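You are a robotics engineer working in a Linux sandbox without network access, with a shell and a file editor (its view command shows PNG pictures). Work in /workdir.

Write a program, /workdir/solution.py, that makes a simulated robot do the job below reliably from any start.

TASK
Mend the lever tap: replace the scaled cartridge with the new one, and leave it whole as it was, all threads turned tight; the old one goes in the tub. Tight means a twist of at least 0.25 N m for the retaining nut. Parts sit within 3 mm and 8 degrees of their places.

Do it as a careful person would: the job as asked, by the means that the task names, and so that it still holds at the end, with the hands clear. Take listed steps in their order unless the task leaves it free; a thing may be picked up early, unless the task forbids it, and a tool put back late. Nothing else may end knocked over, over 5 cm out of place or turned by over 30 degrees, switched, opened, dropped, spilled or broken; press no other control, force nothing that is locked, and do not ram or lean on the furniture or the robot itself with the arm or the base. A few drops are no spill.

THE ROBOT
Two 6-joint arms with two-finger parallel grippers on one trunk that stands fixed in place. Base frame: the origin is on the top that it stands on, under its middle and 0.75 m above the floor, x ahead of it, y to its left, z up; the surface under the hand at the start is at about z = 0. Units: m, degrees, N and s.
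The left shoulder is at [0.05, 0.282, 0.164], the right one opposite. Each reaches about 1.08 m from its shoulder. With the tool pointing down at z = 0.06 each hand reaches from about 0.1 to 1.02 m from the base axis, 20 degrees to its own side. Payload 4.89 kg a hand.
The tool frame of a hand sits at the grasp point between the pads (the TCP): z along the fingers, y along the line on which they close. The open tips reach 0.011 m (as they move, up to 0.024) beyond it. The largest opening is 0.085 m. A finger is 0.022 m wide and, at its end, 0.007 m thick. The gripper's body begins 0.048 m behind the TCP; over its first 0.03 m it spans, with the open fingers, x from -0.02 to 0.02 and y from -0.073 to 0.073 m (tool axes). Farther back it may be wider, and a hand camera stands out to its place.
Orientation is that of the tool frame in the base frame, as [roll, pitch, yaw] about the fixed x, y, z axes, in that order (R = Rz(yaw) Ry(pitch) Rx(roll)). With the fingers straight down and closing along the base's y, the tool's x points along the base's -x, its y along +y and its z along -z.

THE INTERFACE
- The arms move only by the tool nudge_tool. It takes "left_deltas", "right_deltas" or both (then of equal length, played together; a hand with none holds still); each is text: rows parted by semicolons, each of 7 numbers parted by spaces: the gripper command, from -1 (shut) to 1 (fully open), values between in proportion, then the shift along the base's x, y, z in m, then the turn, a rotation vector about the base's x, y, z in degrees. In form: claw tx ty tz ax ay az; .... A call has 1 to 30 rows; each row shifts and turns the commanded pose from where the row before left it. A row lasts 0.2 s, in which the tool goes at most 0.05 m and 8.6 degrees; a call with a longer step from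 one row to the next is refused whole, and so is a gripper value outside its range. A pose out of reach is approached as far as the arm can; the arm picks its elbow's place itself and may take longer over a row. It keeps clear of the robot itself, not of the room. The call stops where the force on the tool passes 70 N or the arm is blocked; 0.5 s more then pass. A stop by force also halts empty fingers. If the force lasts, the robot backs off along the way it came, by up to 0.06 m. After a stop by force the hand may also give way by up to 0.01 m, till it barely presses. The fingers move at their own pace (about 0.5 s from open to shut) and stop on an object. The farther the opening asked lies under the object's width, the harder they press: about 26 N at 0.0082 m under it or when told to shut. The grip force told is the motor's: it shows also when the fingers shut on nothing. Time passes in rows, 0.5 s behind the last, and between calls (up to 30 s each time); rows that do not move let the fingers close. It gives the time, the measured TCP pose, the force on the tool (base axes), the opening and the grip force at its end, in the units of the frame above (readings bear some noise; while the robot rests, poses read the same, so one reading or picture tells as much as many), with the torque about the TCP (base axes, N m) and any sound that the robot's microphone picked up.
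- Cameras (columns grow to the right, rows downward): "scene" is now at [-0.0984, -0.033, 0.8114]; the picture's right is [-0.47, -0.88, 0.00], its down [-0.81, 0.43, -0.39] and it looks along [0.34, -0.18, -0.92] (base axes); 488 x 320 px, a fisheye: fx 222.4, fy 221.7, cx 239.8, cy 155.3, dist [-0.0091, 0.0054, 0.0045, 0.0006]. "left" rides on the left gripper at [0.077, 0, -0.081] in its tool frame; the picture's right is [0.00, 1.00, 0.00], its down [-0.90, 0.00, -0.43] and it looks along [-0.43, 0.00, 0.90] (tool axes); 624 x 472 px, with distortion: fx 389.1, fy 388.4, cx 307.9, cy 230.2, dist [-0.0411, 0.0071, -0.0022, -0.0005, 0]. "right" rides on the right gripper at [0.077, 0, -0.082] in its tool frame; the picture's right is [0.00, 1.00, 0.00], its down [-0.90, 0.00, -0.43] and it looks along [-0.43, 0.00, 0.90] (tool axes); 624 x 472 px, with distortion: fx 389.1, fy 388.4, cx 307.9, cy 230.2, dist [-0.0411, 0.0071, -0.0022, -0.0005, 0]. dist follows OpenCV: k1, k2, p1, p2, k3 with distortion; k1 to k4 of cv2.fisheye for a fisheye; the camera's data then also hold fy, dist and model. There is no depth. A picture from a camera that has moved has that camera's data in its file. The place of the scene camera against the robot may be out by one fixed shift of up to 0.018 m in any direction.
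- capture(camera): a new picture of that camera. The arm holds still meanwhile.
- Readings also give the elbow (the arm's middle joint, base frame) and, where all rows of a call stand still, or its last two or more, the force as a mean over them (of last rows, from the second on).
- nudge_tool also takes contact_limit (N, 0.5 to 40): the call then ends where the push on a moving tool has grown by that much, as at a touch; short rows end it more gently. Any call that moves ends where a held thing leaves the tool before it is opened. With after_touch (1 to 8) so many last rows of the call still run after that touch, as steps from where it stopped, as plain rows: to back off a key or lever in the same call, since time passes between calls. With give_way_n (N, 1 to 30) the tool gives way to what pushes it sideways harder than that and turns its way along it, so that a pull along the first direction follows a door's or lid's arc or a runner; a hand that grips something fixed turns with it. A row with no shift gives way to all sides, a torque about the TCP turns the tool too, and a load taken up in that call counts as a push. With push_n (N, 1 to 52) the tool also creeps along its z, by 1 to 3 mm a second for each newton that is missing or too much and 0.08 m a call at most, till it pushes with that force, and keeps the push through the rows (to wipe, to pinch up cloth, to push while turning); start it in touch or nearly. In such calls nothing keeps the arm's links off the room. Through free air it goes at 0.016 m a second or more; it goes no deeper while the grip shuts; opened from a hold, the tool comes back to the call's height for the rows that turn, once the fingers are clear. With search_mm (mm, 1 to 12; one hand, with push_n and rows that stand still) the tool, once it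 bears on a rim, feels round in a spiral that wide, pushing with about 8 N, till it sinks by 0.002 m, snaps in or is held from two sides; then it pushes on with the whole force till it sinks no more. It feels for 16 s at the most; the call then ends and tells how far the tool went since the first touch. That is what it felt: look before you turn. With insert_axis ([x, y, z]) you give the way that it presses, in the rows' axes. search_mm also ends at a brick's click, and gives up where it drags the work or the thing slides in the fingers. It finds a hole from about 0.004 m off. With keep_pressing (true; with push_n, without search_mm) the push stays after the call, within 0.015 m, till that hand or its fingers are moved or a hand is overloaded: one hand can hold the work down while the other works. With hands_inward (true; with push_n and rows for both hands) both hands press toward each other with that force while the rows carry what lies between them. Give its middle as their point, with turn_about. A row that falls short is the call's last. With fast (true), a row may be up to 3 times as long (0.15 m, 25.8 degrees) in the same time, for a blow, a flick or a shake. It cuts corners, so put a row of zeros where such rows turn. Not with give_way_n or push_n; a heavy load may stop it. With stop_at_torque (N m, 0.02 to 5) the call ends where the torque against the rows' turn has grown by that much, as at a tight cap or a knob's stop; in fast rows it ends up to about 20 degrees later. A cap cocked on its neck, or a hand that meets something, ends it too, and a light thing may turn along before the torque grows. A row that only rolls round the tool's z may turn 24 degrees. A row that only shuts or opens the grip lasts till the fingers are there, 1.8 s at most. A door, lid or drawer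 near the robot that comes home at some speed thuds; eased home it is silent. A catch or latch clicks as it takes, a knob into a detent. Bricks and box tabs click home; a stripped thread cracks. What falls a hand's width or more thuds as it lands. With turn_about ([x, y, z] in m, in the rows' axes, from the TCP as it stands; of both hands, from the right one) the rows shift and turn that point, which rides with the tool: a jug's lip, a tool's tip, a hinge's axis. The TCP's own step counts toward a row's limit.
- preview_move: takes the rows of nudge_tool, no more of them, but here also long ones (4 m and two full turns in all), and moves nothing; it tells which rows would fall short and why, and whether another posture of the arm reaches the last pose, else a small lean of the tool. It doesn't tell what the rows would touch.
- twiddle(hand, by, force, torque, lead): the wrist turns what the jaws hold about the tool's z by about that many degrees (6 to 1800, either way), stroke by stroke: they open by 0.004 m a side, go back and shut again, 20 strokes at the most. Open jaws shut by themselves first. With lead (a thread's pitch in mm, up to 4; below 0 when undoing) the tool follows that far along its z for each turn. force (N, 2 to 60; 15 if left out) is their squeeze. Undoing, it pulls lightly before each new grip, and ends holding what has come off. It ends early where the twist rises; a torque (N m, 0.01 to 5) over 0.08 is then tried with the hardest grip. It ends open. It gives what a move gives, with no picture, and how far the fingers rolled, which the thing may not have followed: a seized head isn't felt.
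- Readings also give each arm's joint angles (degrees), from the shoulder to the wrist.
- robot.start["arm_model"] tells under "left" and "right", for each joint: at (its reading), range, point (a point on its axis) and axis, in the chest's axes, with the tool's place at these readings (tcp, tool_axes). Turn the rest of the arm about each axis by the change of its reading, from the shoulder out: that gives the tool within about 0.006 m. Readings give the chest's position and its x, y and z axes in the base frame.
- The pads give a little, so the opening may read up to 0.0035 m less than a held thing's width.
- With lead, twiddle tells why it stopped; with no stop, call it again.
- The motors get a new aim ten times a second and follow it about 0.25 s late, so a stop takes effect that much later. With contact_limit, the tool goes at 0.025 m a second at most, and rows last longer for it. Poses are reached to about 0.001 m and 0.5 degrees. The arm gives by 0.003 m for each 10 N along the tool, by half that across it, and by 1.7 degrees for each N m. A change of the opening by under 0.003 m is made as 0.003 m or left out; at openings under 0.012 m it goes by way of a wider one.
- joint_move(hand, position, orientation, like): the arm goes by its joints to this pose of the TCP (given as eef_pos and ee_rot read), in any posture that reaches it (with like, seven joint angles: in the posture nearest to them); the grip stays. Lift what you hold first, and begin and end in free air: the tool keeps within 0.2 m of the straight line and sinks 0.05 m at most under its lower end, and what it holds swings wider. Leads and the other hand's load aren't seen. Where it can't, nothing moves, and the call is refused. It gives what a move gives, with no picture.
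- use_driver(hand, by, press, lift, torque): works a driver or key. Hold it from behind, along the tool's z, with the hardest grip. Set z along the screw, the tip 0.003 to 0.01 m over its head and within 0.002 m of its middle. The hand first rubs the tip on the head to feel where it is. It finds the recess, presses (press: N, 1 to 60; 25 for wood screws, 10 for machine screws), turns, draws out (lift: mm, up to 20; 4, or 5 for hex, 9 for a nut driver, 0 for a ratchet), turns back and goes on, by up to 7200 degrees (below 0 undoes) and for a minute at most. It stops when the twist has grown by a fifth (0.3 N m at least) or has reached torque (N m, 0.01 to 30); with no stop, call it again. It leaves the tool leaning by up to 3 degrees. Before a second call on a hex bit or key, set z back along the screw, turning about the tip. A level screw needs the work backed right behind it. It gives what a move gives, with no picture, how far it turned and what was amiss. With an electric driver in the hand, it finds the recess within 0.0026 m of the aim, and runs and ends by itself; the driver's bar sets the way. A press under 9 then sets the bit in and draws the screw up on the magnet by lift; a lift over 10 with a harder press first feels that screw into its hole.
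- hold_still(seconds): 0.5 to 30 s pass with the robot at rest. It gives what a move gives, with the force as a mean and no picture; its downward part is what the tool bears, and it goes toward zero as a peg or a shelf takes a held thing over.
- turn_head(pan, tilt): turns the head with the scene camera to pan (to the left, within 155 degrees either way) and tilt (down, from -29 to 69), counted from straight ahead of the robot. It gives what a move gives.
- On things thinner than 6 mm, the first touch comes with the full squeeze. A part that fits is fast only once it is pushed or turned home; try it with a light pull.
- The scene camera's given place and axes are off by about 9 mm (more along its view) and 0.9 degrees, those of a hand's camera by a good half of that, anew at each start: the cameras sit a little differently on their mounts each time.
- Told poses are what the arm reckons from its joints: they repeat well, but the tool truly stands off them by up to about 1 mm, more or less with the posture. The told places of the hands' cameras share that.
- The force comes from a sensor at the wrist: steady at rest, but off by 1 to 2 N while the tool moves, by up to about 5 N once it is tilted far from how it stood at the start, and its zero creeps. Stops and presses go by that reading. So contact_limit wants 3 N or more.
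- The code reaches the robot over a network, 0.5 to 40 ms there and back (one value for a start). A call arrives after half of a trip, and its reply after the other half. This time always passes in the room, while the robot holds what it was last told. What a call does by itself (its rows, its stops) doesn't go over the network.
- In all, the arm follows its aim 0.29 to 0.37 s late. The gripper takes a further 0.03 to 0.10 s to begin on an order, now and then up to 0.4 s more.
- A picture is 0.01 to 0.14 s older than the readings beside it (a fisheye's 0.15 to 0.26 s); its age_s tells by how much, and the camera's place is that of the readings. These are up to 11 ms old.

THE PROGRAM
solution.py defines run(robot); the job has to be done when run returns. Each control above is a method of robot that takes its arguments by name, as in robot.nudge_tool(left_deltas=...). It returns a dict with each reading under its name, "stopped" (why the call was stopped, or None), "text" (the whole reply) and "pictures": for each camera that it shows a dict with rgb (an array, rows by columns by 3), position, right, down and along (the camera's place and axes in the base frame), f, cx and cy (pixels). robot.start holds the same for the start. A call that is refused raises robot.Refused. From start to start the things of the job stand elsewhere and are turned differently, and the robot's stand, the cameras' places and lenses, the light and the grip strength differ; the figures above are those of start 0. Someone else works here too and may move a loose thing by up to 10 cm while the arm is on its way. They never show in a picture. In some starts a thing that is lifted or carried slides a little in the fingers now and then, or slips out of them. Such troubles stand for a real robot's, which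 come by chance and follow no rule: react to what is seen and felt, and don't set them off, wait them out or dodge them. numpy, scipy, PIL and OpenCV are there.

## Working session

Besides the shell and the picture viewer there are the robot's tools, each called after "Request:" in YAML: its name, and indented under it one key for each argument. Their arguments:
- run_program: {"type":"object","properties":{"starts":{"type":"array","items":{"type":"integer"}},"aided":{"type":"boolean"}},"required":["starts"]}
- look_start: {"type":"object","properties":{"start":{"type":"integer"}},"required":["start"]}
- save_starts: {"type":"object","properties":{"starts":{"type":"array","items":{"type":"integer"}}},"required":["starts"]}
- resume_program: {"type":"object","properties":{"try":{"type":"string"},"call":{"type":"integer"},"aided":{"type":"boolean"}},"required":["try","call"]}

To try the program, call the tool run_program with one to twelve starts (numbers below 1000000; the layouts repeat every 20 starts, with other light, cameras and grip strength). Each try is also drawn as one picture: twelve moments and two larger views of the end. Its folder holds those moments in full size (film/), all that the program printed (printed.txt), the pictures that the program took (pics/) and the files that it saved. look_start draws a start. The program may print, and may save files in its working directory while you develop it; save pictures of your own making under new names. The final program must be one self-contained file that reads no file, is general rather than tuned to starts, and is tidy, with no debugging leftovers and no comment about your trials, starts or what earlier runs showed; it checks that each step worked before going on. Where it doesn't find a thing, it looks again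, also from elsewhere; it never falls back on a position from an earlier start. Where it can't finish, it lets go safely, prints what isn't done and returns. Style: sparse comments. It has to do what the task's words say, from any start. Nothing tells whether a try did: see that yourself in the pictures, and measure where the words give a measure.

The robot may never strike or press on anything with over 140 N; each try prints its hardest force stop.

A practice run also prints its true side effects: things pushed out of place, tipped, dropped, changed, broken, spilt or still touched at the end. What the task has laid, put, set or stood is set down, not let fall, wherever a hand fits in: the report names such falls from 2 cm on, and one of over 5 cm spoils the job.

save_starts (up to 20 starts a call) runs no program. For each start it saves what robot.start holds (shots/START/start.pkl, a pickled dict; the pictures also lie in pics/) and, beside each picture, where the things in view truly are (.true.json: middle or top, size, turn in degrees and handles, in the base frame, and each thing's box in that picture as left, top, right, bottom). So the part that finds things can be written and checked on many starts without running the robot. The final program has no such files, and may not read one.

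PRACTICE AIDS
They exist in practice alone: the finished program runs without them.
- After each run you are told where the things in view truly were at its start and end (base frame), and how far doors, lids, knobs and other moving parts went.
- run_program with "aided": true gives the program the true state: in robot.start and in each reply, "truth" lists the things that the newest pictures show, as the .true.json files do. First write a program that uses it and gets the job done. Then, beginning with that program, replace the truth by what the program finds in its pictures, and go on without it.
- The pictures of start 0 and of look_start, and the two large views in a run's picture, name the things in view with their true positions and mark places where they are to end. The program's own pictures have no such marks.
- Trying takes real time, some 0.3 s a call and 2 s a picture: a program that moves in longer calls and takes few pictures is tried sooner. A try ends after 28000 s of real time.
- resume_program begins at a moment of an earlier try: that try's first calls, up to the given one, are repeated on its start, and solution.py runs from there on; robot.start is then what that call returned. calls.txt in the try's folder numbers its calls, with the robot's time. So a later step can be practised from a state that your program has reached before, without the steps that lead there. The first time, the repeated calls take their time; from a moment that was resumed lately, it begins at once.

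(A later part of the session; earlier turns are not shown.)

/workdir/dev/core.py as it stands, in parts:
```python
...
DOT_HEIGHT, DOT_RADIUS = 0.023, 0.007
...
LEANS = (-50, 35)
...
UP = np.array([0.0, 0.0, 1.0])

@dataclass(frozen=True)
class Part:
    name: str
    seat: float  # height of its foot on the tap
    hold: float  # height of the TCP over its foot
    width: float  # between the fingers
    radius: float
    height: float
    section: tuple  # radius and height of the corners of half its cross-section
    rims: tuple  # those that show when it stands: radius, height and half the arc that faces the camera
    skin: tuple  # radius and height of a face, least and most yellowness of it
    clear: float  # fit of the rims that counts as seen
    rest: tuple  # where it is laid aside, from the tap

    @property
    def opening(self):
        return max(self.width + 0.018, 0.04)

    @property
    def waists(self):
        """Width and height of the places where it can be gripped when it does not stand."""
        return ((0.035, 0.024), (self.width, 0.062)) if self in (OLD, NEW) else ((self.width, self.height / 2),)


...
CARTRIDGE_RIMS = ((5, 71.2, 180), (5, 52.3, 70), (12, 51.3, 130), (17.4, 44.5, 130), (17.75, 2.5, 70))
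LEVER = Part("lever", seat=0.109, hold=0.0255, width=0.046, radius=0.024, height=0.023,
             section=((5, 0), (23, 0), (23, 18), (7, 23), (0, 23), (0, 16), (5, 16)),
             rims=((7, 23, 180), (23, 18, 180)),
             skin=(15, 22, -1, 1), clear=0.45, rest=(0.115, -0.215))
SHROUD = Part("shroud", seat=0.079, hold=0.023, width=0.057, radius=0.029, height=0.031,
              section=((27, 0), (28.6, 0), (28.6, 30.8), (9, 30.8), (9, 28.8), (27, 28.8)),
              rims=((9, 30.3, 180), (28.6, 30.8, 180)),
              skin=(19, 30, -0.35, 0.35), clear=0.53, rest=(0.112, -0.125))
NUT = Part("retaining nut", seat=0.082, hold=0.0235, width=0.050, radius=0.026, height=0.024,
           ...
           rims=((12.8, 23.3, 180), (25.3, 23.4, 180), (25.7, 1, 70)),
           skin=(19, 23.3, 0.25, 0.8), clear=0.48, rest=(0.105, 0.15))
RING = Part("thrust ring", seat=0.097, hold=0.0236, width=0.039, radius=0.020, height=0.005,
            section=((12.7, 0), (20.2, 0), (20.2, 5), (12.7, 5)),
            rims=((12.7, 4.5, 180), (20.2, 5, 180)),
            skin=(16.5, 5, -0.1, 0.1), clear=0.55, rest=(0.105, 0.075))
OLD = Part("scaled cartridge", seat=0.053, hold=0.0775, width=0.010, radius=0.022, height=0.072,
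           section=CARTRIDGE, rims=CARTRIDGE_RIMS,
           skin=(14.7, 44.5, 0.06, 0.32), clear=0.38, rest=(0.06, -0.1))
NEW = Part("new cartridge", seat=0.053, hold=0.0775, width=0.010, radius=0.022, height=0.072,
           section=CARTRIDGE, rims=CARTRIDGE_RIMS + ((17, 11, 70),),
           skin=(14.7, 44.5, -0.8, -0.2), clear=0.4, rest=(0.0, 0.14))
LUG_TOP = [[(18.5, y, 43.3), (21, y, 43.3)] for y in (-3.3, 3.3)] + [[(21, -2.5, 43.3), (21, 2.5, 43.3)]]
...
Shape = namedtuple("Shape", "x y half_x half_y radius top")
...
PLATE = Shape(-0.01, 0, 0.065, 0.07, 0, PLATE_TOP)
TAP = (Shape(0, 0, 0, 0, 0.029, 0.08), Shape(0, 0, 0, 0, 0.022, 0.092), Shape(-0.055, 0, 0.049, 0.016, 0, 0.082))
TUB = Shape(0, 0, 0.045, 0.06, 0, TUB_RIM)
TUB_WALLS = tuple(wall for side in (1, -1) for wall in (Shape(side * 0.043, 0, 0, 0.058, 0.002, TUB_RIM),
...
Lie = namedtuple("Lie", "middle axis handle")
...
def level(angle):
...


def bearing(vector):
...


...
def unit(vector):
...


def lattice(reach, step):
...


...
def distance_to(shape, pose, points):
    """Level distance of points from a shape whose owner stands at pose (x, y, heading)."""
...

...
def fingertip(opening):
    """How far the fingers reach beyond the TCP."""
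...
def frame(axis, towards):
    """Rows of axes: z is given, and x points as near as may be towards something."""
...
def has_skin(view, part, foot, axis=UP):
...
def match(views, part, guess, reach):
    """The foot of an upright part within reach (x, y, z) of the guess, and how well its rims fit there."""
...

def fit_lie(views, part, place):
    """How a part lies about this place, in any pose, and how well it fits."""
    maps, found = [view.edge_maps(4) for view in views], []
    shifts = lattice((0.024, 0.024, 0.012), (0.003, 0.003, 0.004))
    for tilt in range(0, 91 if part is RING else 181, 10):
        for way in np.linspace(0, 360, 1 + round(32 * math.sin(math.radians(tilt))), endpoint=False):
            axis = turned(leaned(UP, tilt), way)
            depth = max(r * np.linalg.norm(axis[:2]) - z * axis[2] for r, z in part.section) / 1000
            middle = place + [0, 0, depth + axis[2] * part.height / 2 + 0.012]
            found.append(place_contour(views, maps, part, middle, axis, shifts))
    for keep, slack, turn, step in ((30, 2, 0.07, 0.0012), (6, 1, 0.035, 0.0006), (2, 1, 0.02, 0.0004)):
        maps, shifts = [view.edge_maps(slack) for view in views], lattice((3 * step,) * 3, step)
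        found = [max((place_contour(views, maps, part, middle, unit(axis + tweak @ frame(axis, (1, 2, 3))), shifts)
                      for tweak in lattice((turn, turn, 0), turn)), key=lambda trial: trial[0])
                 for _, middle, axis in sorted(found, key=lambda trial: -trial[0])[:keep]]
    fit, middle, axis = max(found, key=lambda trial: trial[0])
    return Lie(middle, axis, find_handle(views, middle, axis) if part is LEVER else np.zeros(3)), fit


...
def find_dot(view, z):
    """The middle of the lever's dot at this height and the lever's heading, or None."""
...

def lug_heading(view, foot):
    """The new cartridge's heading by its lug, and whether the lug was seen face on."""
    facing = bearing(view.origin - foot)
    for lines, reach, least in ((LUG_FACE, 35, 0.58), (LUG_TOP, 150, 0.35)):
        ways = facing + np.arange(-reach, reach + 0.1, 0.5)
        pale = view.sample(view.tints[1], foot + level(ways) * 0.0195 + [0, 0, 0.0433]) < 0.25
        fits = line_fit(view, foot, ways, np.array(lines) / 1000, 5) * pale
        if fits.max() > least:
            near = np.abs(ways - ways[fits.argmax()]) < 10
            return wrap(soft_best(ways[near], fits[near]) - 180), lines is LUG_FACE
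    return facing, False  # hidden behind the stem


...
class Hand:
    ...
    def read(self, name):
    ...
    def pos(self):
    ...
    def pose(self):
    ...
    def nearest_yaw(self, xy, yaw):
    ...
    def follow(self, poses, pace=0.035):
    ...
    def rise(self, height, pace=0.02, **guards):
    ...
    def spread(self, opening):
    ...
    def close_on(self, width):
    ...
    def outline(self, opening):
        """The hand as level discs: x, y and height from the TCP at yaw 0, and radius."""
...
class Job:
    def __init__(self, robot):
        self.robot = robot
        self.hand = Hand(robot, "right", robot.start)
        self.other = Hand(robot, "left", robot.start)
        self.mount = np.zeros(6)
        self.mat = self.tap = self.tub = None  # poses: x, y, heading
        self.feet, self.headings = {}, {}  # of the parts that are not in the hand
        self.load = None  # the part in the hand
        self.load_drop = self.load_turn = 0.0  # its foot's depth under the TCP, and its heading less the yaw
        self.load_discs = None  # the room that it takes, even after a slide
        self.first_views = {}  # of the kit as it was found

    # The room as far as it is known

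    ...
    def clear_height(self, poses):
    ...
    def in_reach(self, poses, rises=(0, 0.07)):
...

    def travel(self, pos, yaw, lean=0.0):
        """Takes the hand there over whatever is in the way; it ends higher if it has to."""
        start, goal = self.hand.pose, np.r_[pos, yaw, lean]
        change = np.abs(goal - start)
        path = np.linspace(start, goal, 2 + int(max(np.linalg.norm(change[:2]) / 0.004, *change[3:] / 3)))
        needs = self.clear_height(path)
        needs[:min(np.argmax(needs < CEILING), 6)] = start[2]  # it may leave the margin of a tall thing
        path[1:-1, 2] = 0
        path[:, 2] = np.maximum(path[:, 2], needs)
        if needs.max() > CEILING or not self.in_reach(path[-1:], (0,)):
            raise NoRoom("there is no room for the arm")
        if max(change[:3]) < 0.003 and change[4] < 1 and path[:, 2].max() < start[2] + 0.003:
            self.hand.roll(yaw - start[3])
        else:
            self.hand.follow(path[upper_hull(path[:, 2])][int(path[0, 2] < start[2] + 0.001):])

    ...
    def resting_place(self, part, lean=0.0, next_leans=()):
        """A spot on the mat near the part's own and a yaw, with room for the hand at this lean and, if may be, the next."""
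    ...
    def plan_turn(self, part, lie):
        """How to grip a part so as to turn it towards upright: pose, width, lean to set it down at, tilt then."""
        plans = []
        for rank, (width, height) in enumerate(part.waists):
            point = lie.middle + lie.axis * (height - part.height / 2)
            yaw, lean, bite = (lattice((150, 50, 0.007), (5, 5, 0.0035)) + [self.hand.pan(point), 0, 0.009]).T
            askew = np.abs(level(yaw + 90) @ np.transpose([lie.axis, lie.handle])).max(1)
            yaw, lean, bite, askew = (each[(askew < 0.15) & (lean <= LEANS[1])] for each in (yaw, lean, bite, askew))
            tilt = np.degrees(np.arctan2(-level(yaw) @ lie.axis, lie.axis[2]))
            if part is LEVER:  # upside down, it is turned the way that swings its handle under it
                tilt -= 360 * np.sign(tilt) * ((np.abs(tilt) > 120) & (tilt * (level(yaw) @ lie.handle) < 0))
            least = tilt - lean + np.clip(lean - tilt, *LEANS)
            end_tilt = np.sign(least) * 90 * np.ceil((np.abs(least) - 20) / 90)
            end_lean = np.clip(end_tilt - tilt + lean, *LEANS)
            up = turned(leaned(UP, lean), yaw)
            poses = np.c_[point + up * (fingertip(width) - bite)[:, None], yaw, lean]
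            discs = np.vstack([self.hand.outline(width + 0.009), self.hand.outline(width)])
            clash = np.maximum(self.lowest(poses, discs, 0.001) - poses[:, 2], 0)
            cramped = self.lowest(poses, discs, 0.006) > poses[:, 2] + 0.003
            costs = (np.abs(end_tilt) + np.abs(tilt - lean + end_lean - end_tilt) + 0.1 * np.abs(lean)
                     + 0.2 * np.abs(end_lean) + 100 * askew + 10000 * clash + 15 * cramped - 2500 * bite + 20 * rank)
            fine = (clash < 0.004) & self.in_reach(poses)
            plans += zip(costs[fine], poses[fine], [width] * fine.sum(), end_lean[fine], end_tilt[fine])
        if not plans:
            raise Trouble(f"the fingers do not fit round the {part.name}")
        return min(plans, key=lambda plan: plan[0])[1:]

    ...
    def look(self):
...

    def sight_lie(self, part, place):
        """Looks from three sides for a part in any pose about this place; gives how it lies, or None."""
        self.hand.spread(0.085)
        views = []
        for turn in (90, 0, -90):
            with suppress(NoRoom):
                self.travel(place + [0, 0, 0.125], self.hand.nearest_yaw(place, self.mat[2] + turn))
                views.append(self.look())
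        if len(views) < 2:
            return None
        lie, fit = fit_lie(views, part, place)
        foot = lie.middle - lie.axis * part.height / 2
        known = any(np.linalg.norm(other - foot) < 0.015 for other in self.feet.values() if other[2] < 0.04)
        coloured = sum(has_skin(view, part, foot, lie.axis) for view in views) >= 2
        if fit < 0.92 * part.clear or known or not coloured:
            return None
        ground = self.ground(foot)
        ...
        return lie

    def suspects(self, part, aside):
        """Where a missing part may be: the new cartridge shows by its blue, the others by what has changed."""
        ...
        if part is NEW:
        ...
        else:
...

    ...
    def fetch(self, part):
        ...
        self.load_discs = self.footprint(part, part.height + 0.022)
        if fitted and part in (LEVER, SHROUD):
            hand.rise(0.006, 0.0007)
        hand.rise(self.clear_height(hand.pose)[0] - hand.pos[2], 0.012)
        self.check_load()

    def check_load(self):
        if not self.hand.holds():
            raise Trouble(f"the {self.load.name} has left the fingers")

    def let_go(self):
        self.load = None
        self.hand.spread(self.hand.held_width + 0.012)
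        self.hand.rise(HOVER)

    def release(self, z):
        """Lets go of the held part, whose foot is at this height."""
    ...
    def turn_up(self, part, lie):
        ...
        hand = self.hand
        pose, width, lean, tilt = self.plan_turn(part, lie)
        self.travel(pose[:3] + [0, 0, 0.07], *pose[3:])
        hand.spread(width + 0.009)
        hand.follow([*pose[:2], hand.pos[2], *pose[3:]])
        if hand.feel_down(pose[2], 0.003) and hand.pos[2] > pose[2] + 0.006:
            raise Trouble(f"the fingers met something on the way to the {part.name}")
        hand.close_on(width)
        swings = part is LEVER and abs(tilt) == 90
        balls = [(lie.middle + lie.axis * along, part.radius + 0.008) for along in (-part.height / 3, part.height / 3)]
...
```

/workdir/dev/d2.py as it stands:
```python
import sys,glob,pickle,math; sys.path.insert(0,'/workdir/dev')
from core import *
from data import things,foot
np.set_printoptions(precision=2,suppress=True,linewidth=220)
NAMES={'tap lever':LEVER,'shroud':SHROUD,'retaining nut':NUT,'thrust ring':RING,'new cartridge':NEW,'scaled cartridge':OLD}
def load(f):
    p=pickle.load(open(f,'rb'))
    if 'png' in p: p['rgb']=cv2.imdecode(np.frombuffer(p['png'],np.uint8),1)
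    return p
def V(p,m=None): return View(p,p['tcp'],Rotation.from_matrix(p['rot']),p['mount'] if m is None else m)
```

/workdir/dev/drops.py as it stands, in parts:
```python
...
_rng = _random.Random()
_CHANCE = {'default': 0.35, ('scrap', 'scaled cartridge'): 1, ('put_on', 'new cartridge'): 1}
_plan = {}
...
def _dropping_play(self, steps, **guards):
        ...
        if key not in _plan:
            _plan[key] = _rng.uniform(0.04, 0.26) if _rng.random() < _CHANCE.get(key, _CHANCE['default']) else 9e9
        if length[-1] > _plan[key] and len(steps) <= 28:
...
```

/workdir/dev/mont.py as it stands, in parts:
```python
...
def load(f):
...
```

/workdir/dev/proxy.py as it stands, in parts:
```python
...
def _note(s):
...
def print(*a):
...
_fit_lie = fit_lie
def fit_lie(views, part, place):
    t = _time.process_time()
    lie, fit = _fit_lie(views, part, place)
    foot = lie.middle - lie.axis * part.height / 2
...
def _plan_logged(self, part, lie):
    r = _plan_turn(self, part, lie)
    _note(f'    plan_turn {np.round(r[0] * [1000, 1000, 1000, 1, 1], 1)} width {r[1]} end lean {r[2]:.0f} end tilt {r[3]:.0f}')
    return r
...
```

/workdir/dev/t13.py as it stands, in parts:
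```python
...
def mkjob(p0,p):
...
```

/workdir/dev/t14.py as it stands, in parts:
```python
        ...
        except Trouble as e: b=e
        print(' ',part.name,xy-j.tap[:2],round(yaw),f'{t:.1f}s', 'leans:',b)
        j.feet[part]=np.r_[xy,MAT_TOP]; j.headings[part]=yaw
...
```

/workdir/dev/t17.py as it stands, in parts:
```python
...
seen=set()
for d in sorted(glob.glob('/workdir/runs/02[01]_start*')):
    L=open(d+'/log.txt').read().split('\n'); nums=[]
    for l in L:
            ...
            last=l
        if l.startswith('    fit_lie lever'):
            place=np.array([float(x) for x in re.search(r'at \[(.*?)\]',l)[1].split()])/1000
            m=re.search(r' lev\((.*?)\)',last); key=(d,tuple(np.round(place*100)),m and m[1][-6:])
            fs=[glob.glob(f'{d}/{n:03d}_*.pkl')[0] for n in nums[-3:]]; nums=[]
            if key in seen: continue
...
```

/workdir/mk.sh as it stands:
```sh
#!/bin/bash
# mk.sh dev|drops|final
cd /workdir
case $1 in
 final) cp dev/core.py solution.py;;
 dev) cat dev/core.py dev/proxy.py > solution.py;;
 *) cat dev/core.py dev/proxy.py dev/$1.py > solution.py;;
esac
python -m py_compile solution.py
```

```bash
cd /workdir/dev && cp core.py core_v2.py && python - <<'EOF'
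s=open('core.py').read()
def rep(a,b,n=1):
    global s
    assert s.count(a)==n,(a,s.count(a))
    s=s.replace(a,b)
rep('''@dataclass(frozen=True)
class Part:
''','''# A place to grip a part that does not stand: its width, its height, how far out on the handle it is,
# and the least height on the part to which the fingers may reach.
Waist = namedtuple("Waist", "width height out floor", defaults=(0, -1))


@dataclass(frozen=True)
class Part:
''')
rep('''    clear: float  # fit of the rims that counts as seen
''','''    clear: float  # fit of the rims that counts as seen
    waists: tuple
''')
rep('''
    @property
    def waists(self):
        """Width and height of the places where it can be gripped when it does not stand."""
        return ((0.035, 0.024), (self.width, 0.062)) if self in (OLD, NEW) else ((self.width, self.height / 2),)
''','')
rep('''LEVER = Part(''','''CARTRIDGE_WAISTS = (Waist(0.035, 0.024), Waist(0.010, 0.066, floor=0.053))
LEVER = Part(''')
rep('''             skin=(15, 22, -1, 1), clear=0.45, rest=(0.115, -0.215))''','''             skin=(15, 22, -1, 1), clear=0.45,
             waists=(Waist(0.046, 0.0115), Waist(0.023, 0.021, out=0.06)), rest=(0.115, -0.215))''')
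rep('clear=0.53, rest','clear=0.53, waists=(Waist(0.057, 0.0155),), rest')
rep('clear=0.48, rest','clear=0.48, waists=(Waist(0.050, 0.012),), rest')
rep('clear=0.55, rest','clear=0.55, waists=(Waist(0.039, 0.0025),), rest')
rep('clear=0.38, rest','clear=0.38, waists=CARTRIDGE_WAISTS, rest')
rep('clear=0.4, rest','clear=0.4, waists=CARTRIDGE_WAISTS, rest')
rep('''TAP = (Shape(0, 0, 0, 0, 0.029, 0.08), Shape(0, 0, 0, 0, 0.022, 0.092), Shape(-0.055, 0, 0.049, 0.016, 0, 0.082))
''','''SPOUT = Shape(-0.055, 0, 0.049, 0.016, 0, 0.082)
TAP = (Shape(0, 0, 0, 0, 0.029, 0.08), Shape(0, 0, 0, 0, 0.022, 0.092), SPOUT)
''')
rep('''def fit_lie(views, part, place):
    """How a part lies about this place, in any pose, and how well it fits."""''','''def fit_lie(views, part, place, least_tilt, most_tilt):
    """How a part lies about this place, and how well it fits."""''')
rep('''    for tilt in range(0, 91 if part is RING else 181, 10):''','''    for tilt in range(least_tilt, most_tilt + 1, 10):''')
rep('''def lug_heading(view, foot):''','''def spot_dot(views):
    """The lever's dot at any height and the lever's heading, if two of the pictures show it."""
    normals, sums = [], []
    for view in views:
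        dot = next(filter(None, (find_dot(view, z) for z in (0.028, 0.06, 0.09, 0.125))), None)
        if dot:
            way, heading = unit(dot[0] - view.origin), dot[1]
            normals.append(np.eye(3) - np.outer(way, way))
            sums.append(normals[-1] @ view.origin)
    return (np.linalg.solve(sum(normals), sum(sums)), heading) if len(sums) >= 2 else None


def lug_heading(view, foot):''')
rep('''        self.first_views = {}  # of the kit as it was found
''','''        self.first_views = {}  # of the kit as it was found
        self.misses = []  # poses at which a fallen part could not be taken
''')
rep('''    def travel(self, pos, yaw, lean=0.0):
        """Takes the hand there over whatever is in the way; it ends higher if it has to."""
''','''    def travel(self, pos, yaw, lean=0.0):
        """Takes the hand there, upright on the way if a leaning wrist has no room to swing."""
        try:
            self.hop(pos, yaw, lean)
        except NoRoom:
            self.hop(self.hand.pos, self.hand.yaw, 0)
            self.hop(pos, yaw, 0)
            self.hop(pos, yaw, lean)

    def hop(self, pos, yaw, lean):
        """Takes the hand straight there over whatever is in the way; it ends higher if it has to."""
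''')
rep('''        """How to grip a part so as to turn it towards upright: pose, width, lean to set it down at, tilt then."""
        plans = []
        for rank, (width, height) in enumerate(part.waists):
            point = lie.middle + lie.axis * (height - part.height / 2)
''','''        """How to grip a part so as to turn it towards upright: pose, waist, lean to set it down at, tilt then."""
        plans = []
        for rank, waist in enumerate(part.waists):
            point = lie.middle + lie.axis * (waist.height - part.height / 2) + lie.handle * waist.out
''')
rep('''            poses = np.c_[point + up * (fingertip(width) - bite)[:, None], yaw, lean]
            discs = np.vstack([self.hand.outline(width + 0.009), self.hand.outline(width)])
''','''            poses = np.c_[point + up * (fingertip(waist.width) - bite)[:, None], yaw, lean]
            discs = np.vstack([self.hand.outline(waist.width + 0.009), self.hand.outline(waist.width)])
''')
rep('''            costs = (np.abs(end_tilt) + np.abs(tilt - lean + end_lean - end_tilt) + 0.1 * np.abs(lean)
                     + 0.2 * np.abs(end_lean) + 100 * askew + 10000 * clash + 15 * cramped - 2500 * bite + 20 * rank)
            fine = (clash < 0.004) & self.in_reach(poses)
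            plans += zip(costs[fine], poses[fine], [width] * fine.sum(), end_lean[fine], end_tilt[fine])
''','''            missed = sum(np.all(np.abs(poses - miss) < (0.02, 0.02, 0.02, 30, 25), 1) for miss in self.misses)
            costs = (np.abs(end_tilt) + np.abs(tilt - lean + end_lean - end_tilt) + 0.1 * np.abs(lean)
                     + 0.2 * np.abs(end_lean) + 100 * (askew + missed) + 10000 * clash + 15 * cramped
                     - 2500 * bite + 20 * rank)
            along = up @ lie.axis
            reach = 0.011 * np.linalg.norm(np.cross(up, lie.axis), axis=1) + np.maximum(bite * along, -0.012 * along)
            fine = (clash < 0.004) & (waist.height - reach > waist.floor) & (end_tilt * waist.out == 0)
            fine &= self.in_reach(poses)
            plans += zip(costs[fine], poses[fine], [waist] * fine.sum(), end_lean[fine], end_tilt[fine])
''')
a=s.index('    def sight_lie('); b=s.index('    def suspects(')
s=s[:a]+'''    def look_round(self, place):
        self.hand.spread(0.085)
        views = []
        for turn in (90, 0, -90):
            with suppress(NoRoom):
                self.travel(place + [0, 0, 0.125], self.hand.nearest_yaw(place, self.mat[2] + turn))
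                views.append(self.look())
        return views

    def sight_lie(self, part, place):
        """Looks from three sides for a part in any pose about this place; gives how it lies, or None."""
        views = self.look_round(place)
        if len(views) < 2:
            return None
        dot = spot_dot(views) if part is LEVER else None
        if dot:
            return self.lie_by_dot(views, place, *dot)
        lie, fit = fit_lie(views, part, place, 60 if part is LEVER else 0, 90 if part is RING else 180)
        foot = lie.middle - lie.axis * part.height / 2
        known = any(np.linalg.norm(other - foot) < 0.015 for other in self.feet.values() if other[2] < 0.04)
        coloured = sum(has_skin(view, part, foot, lie.axis) for view in views) >= 2
        if fit < max(0.92 * part.clear, 0.45) or known or not coloured:
            return None
        ground = self.ground(foot)
        upright, fit = match(views, part, np.r_[foot[:2], ground], (0.008, 0.008, 0.006))
        if lie.axis[2] > 0.9 and foot[2] < 0.04 and fit > part.clear and upright[2] < ground + 0.0025:
            return Lie(upright + UP * part.height / 2, UP, lie.handle)
        return lie

    def lie_by_dot(self, views, place, dot, heading):
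        """How the lever lies when its dot shows."""
        axis = UP
        if abs(dot[2] - DOT_HEIGHT - self.ground(dot)) > 0.0035:
            below = np.r_[dot[:2], max(dot[2] - 0.035, 0)]
            if np.linalg.norm(below[:2] - place[:2]) > 0.03:
                views = self.look_round(below) or views
            axis = fit_lie(views, LEVER, below, 0, 60)[0].axis
        return Lie(dot - axis * (DOT_HEIGHT - LEVER.height / 2), axis, frame(axis, -level(heading))[0])

'''+s[b:]
rep('''        if fitted and part in (LEVER, SHROUD):
            hand.rise(0.006, 0.0007)
        hand.rise(self.clear_height(hand.pose)[0] - hand.pos[2], 0.012)
        self.check_load()
''','''        if fitted and part in (LEVER, SHROUD):
            hand.rise(0.006, 0.0007)
        self.lift(foot)

    def lift(self, place):
        """Lifts the load clear of this place; from under the spout it is first drawn out."""
        part, hand = self.load, self.hand
        shifts = lattice((0.06, 0.06), 0.005)
        free = distance_to(SPOUT, self.tap, place[:2] + shifts) > max(part.radius, part.height / 2) + 0.004
        shift = min(shifts[free], key=np.linalg.norm)
        if place[2] < 0.04 and shift.any():
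            hand.follow(hand.pose + [*shift, 0.012, 0, 0], 0.008)
        hand.rise(self.clear_height(hand.pose)[0] - hand.pos[2], 0.012)
        self.check_load()
''')
rep('''        pose, width, lean, tilt = self.plan_turn(part, lie)
        self.travel(pose[:3] + [0, 0, 0.07], *pose[3:])
        hand.spread(width + 0.009)
''','''        pose, waist, lean, tilt = self.plan_turn(part, lie)
        self.misses.append(pose)
        self.travel(pose[:3] + [0, 0, 0.07], *pose[3:])
        hand.spread(waist.width + 0.009)
''')
rep('''        hand.close_on(width)
        swings''','''        hand.close_on(waist.width)
        self.misses.clear()
        swings''')
rep('''        hand.rise(self.clear_height(hand.pose)[0] - hand.pos[2], 0.012)
        self.check_load()
        xy, yaw = self.resting_place(part, lean, LEANS if tilt else ())
        backwards = level(yaw + self.load_turn)
        self.travel([*xy - 0.07 * swings * backwards[:2], 0], yaw, lean)
''','''        self.lift(lie.middle)
        xy, yaw = self.resting_place(part, lean, LEANS if tilt else ())
        backwards = level(yaw + self.load_turn)
        self.travel([*xy - (0.07 if swings else waist.out) * backwards[:2], 0], yaw, lean)
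''')
open('core.py','w').write(s)
p=open('proxy.py').read()
p=p.replace("def fit_lie(views, part, place):","def fit_lie(views, part, place, *tilts):").replace("_fit_lie(views, part, place)","_fit_lie(views, part, place, *tilts)").replace("width {r[1]} end","width {r[1].width} end")
p+='''_lie_by_dot = Job.lie_by_dot
def _by_dot_logged(self, *a):
    lie = _lie_by_dot(self, *a)
    _note(f'    fit_lie lever by dot {np.round(a[2] * 1000, 1)} -> {np.round(lie.middle * 1000, 1)} tilt {math.degrees(math.acos(np.clip(lie.axis[2], -1, 1))):.0f} way {bearing(lie.axis):.0f} handle {np.round(lie.handle, 2)}')
    return lie
Job.lie_by_dot = _by_dot_logged
'''
open('proxy.py','w').write(p)
EOF
cat > t18.py <<'EOF'
from t13 import *
import re,time,os
seen=set()
for d in sorted(glob.glob('/workdir/runs/02[01]_start*')):
    L=open(d+'/log.txt').read().split('\n'); nums=[]; j=None
    for l in L:
        if l.startswith('  #'):
            w=l.split()
            nums = nums+[int(w[0][1:])] if w[1].startswith('sight_lie') else []
            last=l
        if l.startswith('    fit_lie lever'):
            place=np.array([float(x) for x in re.search(r'at \[(.*?)\]',l)[1].split()])/1000
            m=re.search(r' lev\((.*?)\)',last); key=(d,tuple(np.round(place*100)),m and m[1][-6:])
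            fs=[glob.glob(f'{d}/{n:03d}_*.pkl')[0] for n in nums[-3:]]; nums=[]
            if key in seen or not m: continue
            seen.add(key)
            if j is None: p0=load(glob.glob(d+'/010_*')[0]); j,_=mkjob(p0,p0)
            views=[V(load(f)) for f in fs]; j.look_round=lambda p:views
            t=time.time(); lie=j.sight_lie(LEVER,place); t=time.time()-t
            s=f"{d[-12:]} {fs[-1].split('/')[-1][:3]} at {np.round(place*1000)} true {m and m[1]} -> "
            if lie is not None:
                s+=f"{np.round(lie.middle*1000)} T{math.degrees(math.acos(lie.axis[2])):.0f} {'UP' if lie.axis is UP else ''} h{bearing(-lie.handle):.0f}"
                try: r=j.plan_turn(LEVER,lie); s+=f" plan {np.round(r[0]*[1000,1000,1000,1,1])} w{r[1].width} {r[2]:.0f} {r[3]:.0f}"
                except Trouble as e: s+=' '+str(e)
            print(s.replace('. ',' ').replace('.0,',',').replace('.0]',']').replace('  ',' '),f'{t:.1f}s')
EOF
python t18.py
```

```text
020_start144 023 at [243 -54  0.] true 110 -229 f-9 y-68 T175 ->  1.8s
020_start144 026 at [260 20 109.] true 110 -229 f-9 y-68 T175 ->  1.3s
020_start145 022 at [366 61  0.] true 341 61 f5 y-1 -> [372 61 16.] T0 UP h-0 plan [373 61 28 -1 -5.] w0.046 -5 -0 0.1s
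020_start145 028 at [376 55  0.] true 350 49 f5 y10 -> [380 54 16.] T0 UP h10 plan [380 54 29 12  0.] w0.046 0 -0 0.1s
020_start145 031 at [377 -94  0.] true 338 -97 f5 y4 -> [369 -96 16.] T0 UP h5 plan [369 -96 29  4  0.] w0.046 0 -0 0.1s
020_start145 034 at [377 -94  0.] true 344 -94 f5 y0 -> [375 -94 16.] T0 UP h1 plan [375 -94 29  4  0.] w0.046 0 -0 0.1s
020_start145 037 at [377 -94  0.] true 343 -96 f5 y5 -> [374 -94 16.] T0 UP h6 plan [374 -94 29  4  0.] w0.046 0 -0 0.1s
020_start145 129 at [352 67  0.] true 329 66 f5 y-3 -> [360 64 16.] T0 UP h-3 plan [361 64 29 -0 -5.] w0.046 -5 -0 0.1s
020_start145 136 at [362 55  0.] true 338 47 f5 y18 -> [367 56 16.] T0 UP h19 plan [367 56 28 19  0.] w0.046 0 -0 0.1s
020_start146 025 at [210 20 109.] true 86 -17 f-3 y131 T178 ->  1.2s
020_start146 034 at [ 166 -126  0.] true 86 -17 f-3 y131 T178 ->  1.3s
020_start146 045 at [ 370 -160  0.] true 86 -17 f-3 y131 T178 ->  1.1s
020_start146 049 at [370 -38  0.] true 86 -17 f-3 y131 T178 ->  1.1s
020_start146 063 at [370 -48  0.] true 86 -17 f-3 y131 T178 ->  1.3s
020_start148 022 at [366 -28  0.] true 373 -48 f5 y109 -> [363 -20 17.] T0 UP h109 plan [363 -20 36 107  0.] w0.046 0 -0 0.1s
020_start148 025 at [ 375 -196  0.] true 344 -195 f5 y-3 -> [ 374 -196  16.] T0 UP h-3 plan [ 374 -196  29  -5  0.] w0.046 0 -0 0.1s
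020_start149 037 at [ 420 -204  0.] true 227 19 f76 y1 T32 ->  1.2s
020_start149 041 at [420 -84  0.] true 227 19 f76 y1 T32 ->  1.3s
020_start149 044 at [188 14  0.] true 173 15 f65 y13 T7 -> [202 22 79.] T5 h17 plan [202 22 84 195  5.] w0.046 0 -0 1.2s
020_start149 047 at [402 -48  0.] true 173 15 f65 y13 T7 ->  1.3s
020_start149 050 at [260 20 109.] true 173 15 f65 y13 T7 -> [201 23 79.] T9 h16 plan [201 23 85 196  5.] w0.046 -3 -0 1.1s
020_start149 057 at [200 -12  0.] true 173 15 f65 y13 T7 -> [202 22 79.] T5 h16 plan [202 22 85 15 -5.] w0.046 -0 -0 1.3s
020_start149 060 at [ 420 -204  0.] true 173 15 f65 y13 T7 ->  1.4s
020_start149 064 at [420 -84  0.] true 173 15 f65 y13 T7 ->  1.4s
020_start149 070 at [186 22  0.] true 173 15 f65 y13 T7 -> [202 21 79.] T6 h18 plan [203 21 84 200  5.] w0.046 -1 -0 1.3s
020_start151 022 at [309 -84  0.] true 331 -87 f5 y1 -> [361 -86 16.] T0 UP h0 plan [361 -86 29  1  0.] w0.046 0 -0 0.1s
020_start151 025 at [353 -86  0.] true 331 -87 f5 y1 -> [362 -86 16.] T0 UP h1 plan [363 -86 29  1 -5.] w0.046 -5 -0 0.1s
020_start152 022 at [354 -40  0.] true 379 -48 f-4 y-17 T176 -> [350 -39 16.] T174 h162 plan [351 -39 28 -18 -5.] w0.046 -11 180 1.4s
020_start152 025 at [186 225  0.] true 156 225 f-3 y182 T178 -> [186 227 15.] T175 h5 plan [197 227 31 182 35.] w0.046 -50 90 1.4s
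020_start152 032 at [144 220  0.] true 156 226 f5 y0 -> [186 226 17.] T0 UP h1 plan [186 226 26  2  0.] w0.046 0 -0 0.1s
020_start152 035 at [184 222  0.] true 156 226 f5 y0 -> [187 226 16.] T0 UP h0 plan [187 226 29 182  0.] w0.046 0 -0 0.1s
020_start152 038 at [ 376 -195  0.] true 342 -194 f5 y-2 -> [ 372 -195  16.] T0 UP h-1 plan [ 312 -194  33  -1  0.] w0.023 0 -0 0.1s
020_start152 124 at [ 372 -190  0.] true 348 -194 f5 y0 -> [ 378 -194  17.] T0 UP h0 plan [ 378 -194  29  0  0.] w0.046 0 -0 0.1s
021_start158 118 at [260 20 109.] true 327 -32 f5 y-4 -> [356 -35 16.] T0 UP h-5 plan [356 -35 29 -4  0.] w0.046 0 -0 0.1s
021_start158 122 at [347 -32  0.] true 327 -32 f5 y-4 -> [357 -35 16.] T0 UP h-3 plan [357 -35 29 -4  0.] w0.046 0 -0 0.1s
021_start158 126 at [ 315 -195  0.] true 343 -198 f5 y174 -> [ 312 -196  17.] T0 UP h175 plan [ 312 -196  26  -7  0.] w0.046 0 -0 0.1s
021_start160 096 at [260 20 109.] true 346 -48 f5 y0 -> [375 -46 16.] T0 UP h-1 plan [375 -46 29 -1  0.] w0.046 0 -0 0.1s
021_start160 100 at [369 -45  0.] true 346 -48 f5 y0 -> [376 -47 17.] T0 UP h-0 plan [376 -47 29 -1  0.] w0.046 0 -0 0.1s
021_start162 021 at [260 20 109.] true 176 60 f5 y243 ->  1.3s
021_start162 025 at [190 88  0.] true 176 60 f5 y243 -> [162 33 16.] T0 UP h-118 plan [190 88 40 61 -5.] w0.023 -5 -0 0.1s
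021_start164 021 at [260 20 109.] true 330 -38 f5 y0 -> [360 -38 15.] T0 UP h-0 plan [361 -38 28  1 -5.] w0.046 -5 -0 0.1s
021_start164 025 at [351 -39  0.] true 330 -38 f5 y0 -> [361 -38 17.] T0 UP h0 plan [361 -38 29  1  0.] w0.046 0 -0 0.1s
021_start164 029 at [ 315 -195  0.] true 341 -194 f5 y180 -> [ 310 -194  16.] T0 UP h179 plan [ 310 -194  29  -1  0.] w0.046 0 -0 0.1s
021_start164 103 at [261 20 109.] true 347 -199 f5 y3 -> [ 376 -199  14.] T0 UP h0 plan [ 376 -199  26  -0  0.] w0.046 0 -0 0.1s
021_start164 107 at [ 369 -195  0.] true 347 -199 f5 y3 -> [ 377 -198  16.] T0 UP h3 plan [ 377 -198  29  5  0.] w0.046 0 -0 0.1s
```

```bash
cd /workdir/dev && python - <<'EOF'
s=open('core.py').read()
s=s.replace("if fit < max(0.92 * part.clear, 0.45) or known","if fit < 0.47 or known")
open('core.py','w').write(s)
d=open('drops.py').read()
d=d.replace("_CHANCE = {'default': 0.35, ('scrap', 'scaled cartridge'): 1, ('put_on', 'new cartridge'): 1}","_CHANCE = {'default': 0.25, ('take_off', 'lever'): 1, ('scrap', 'scaled cartridge'): 0.6, ('put_on', 'new cartridge'): 0.6}")
d=d.replace("_rng.uniform(0.04, 0.26)","(_rng.uniform(0.03, 0.08) if key == ('take_off', 'lever') else _rng.uniform(0.03, 0.18))")
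open('drops.py','w').write(d)
EOF
cd .. && ./mk.sh drops
```

```text
(no output)
```

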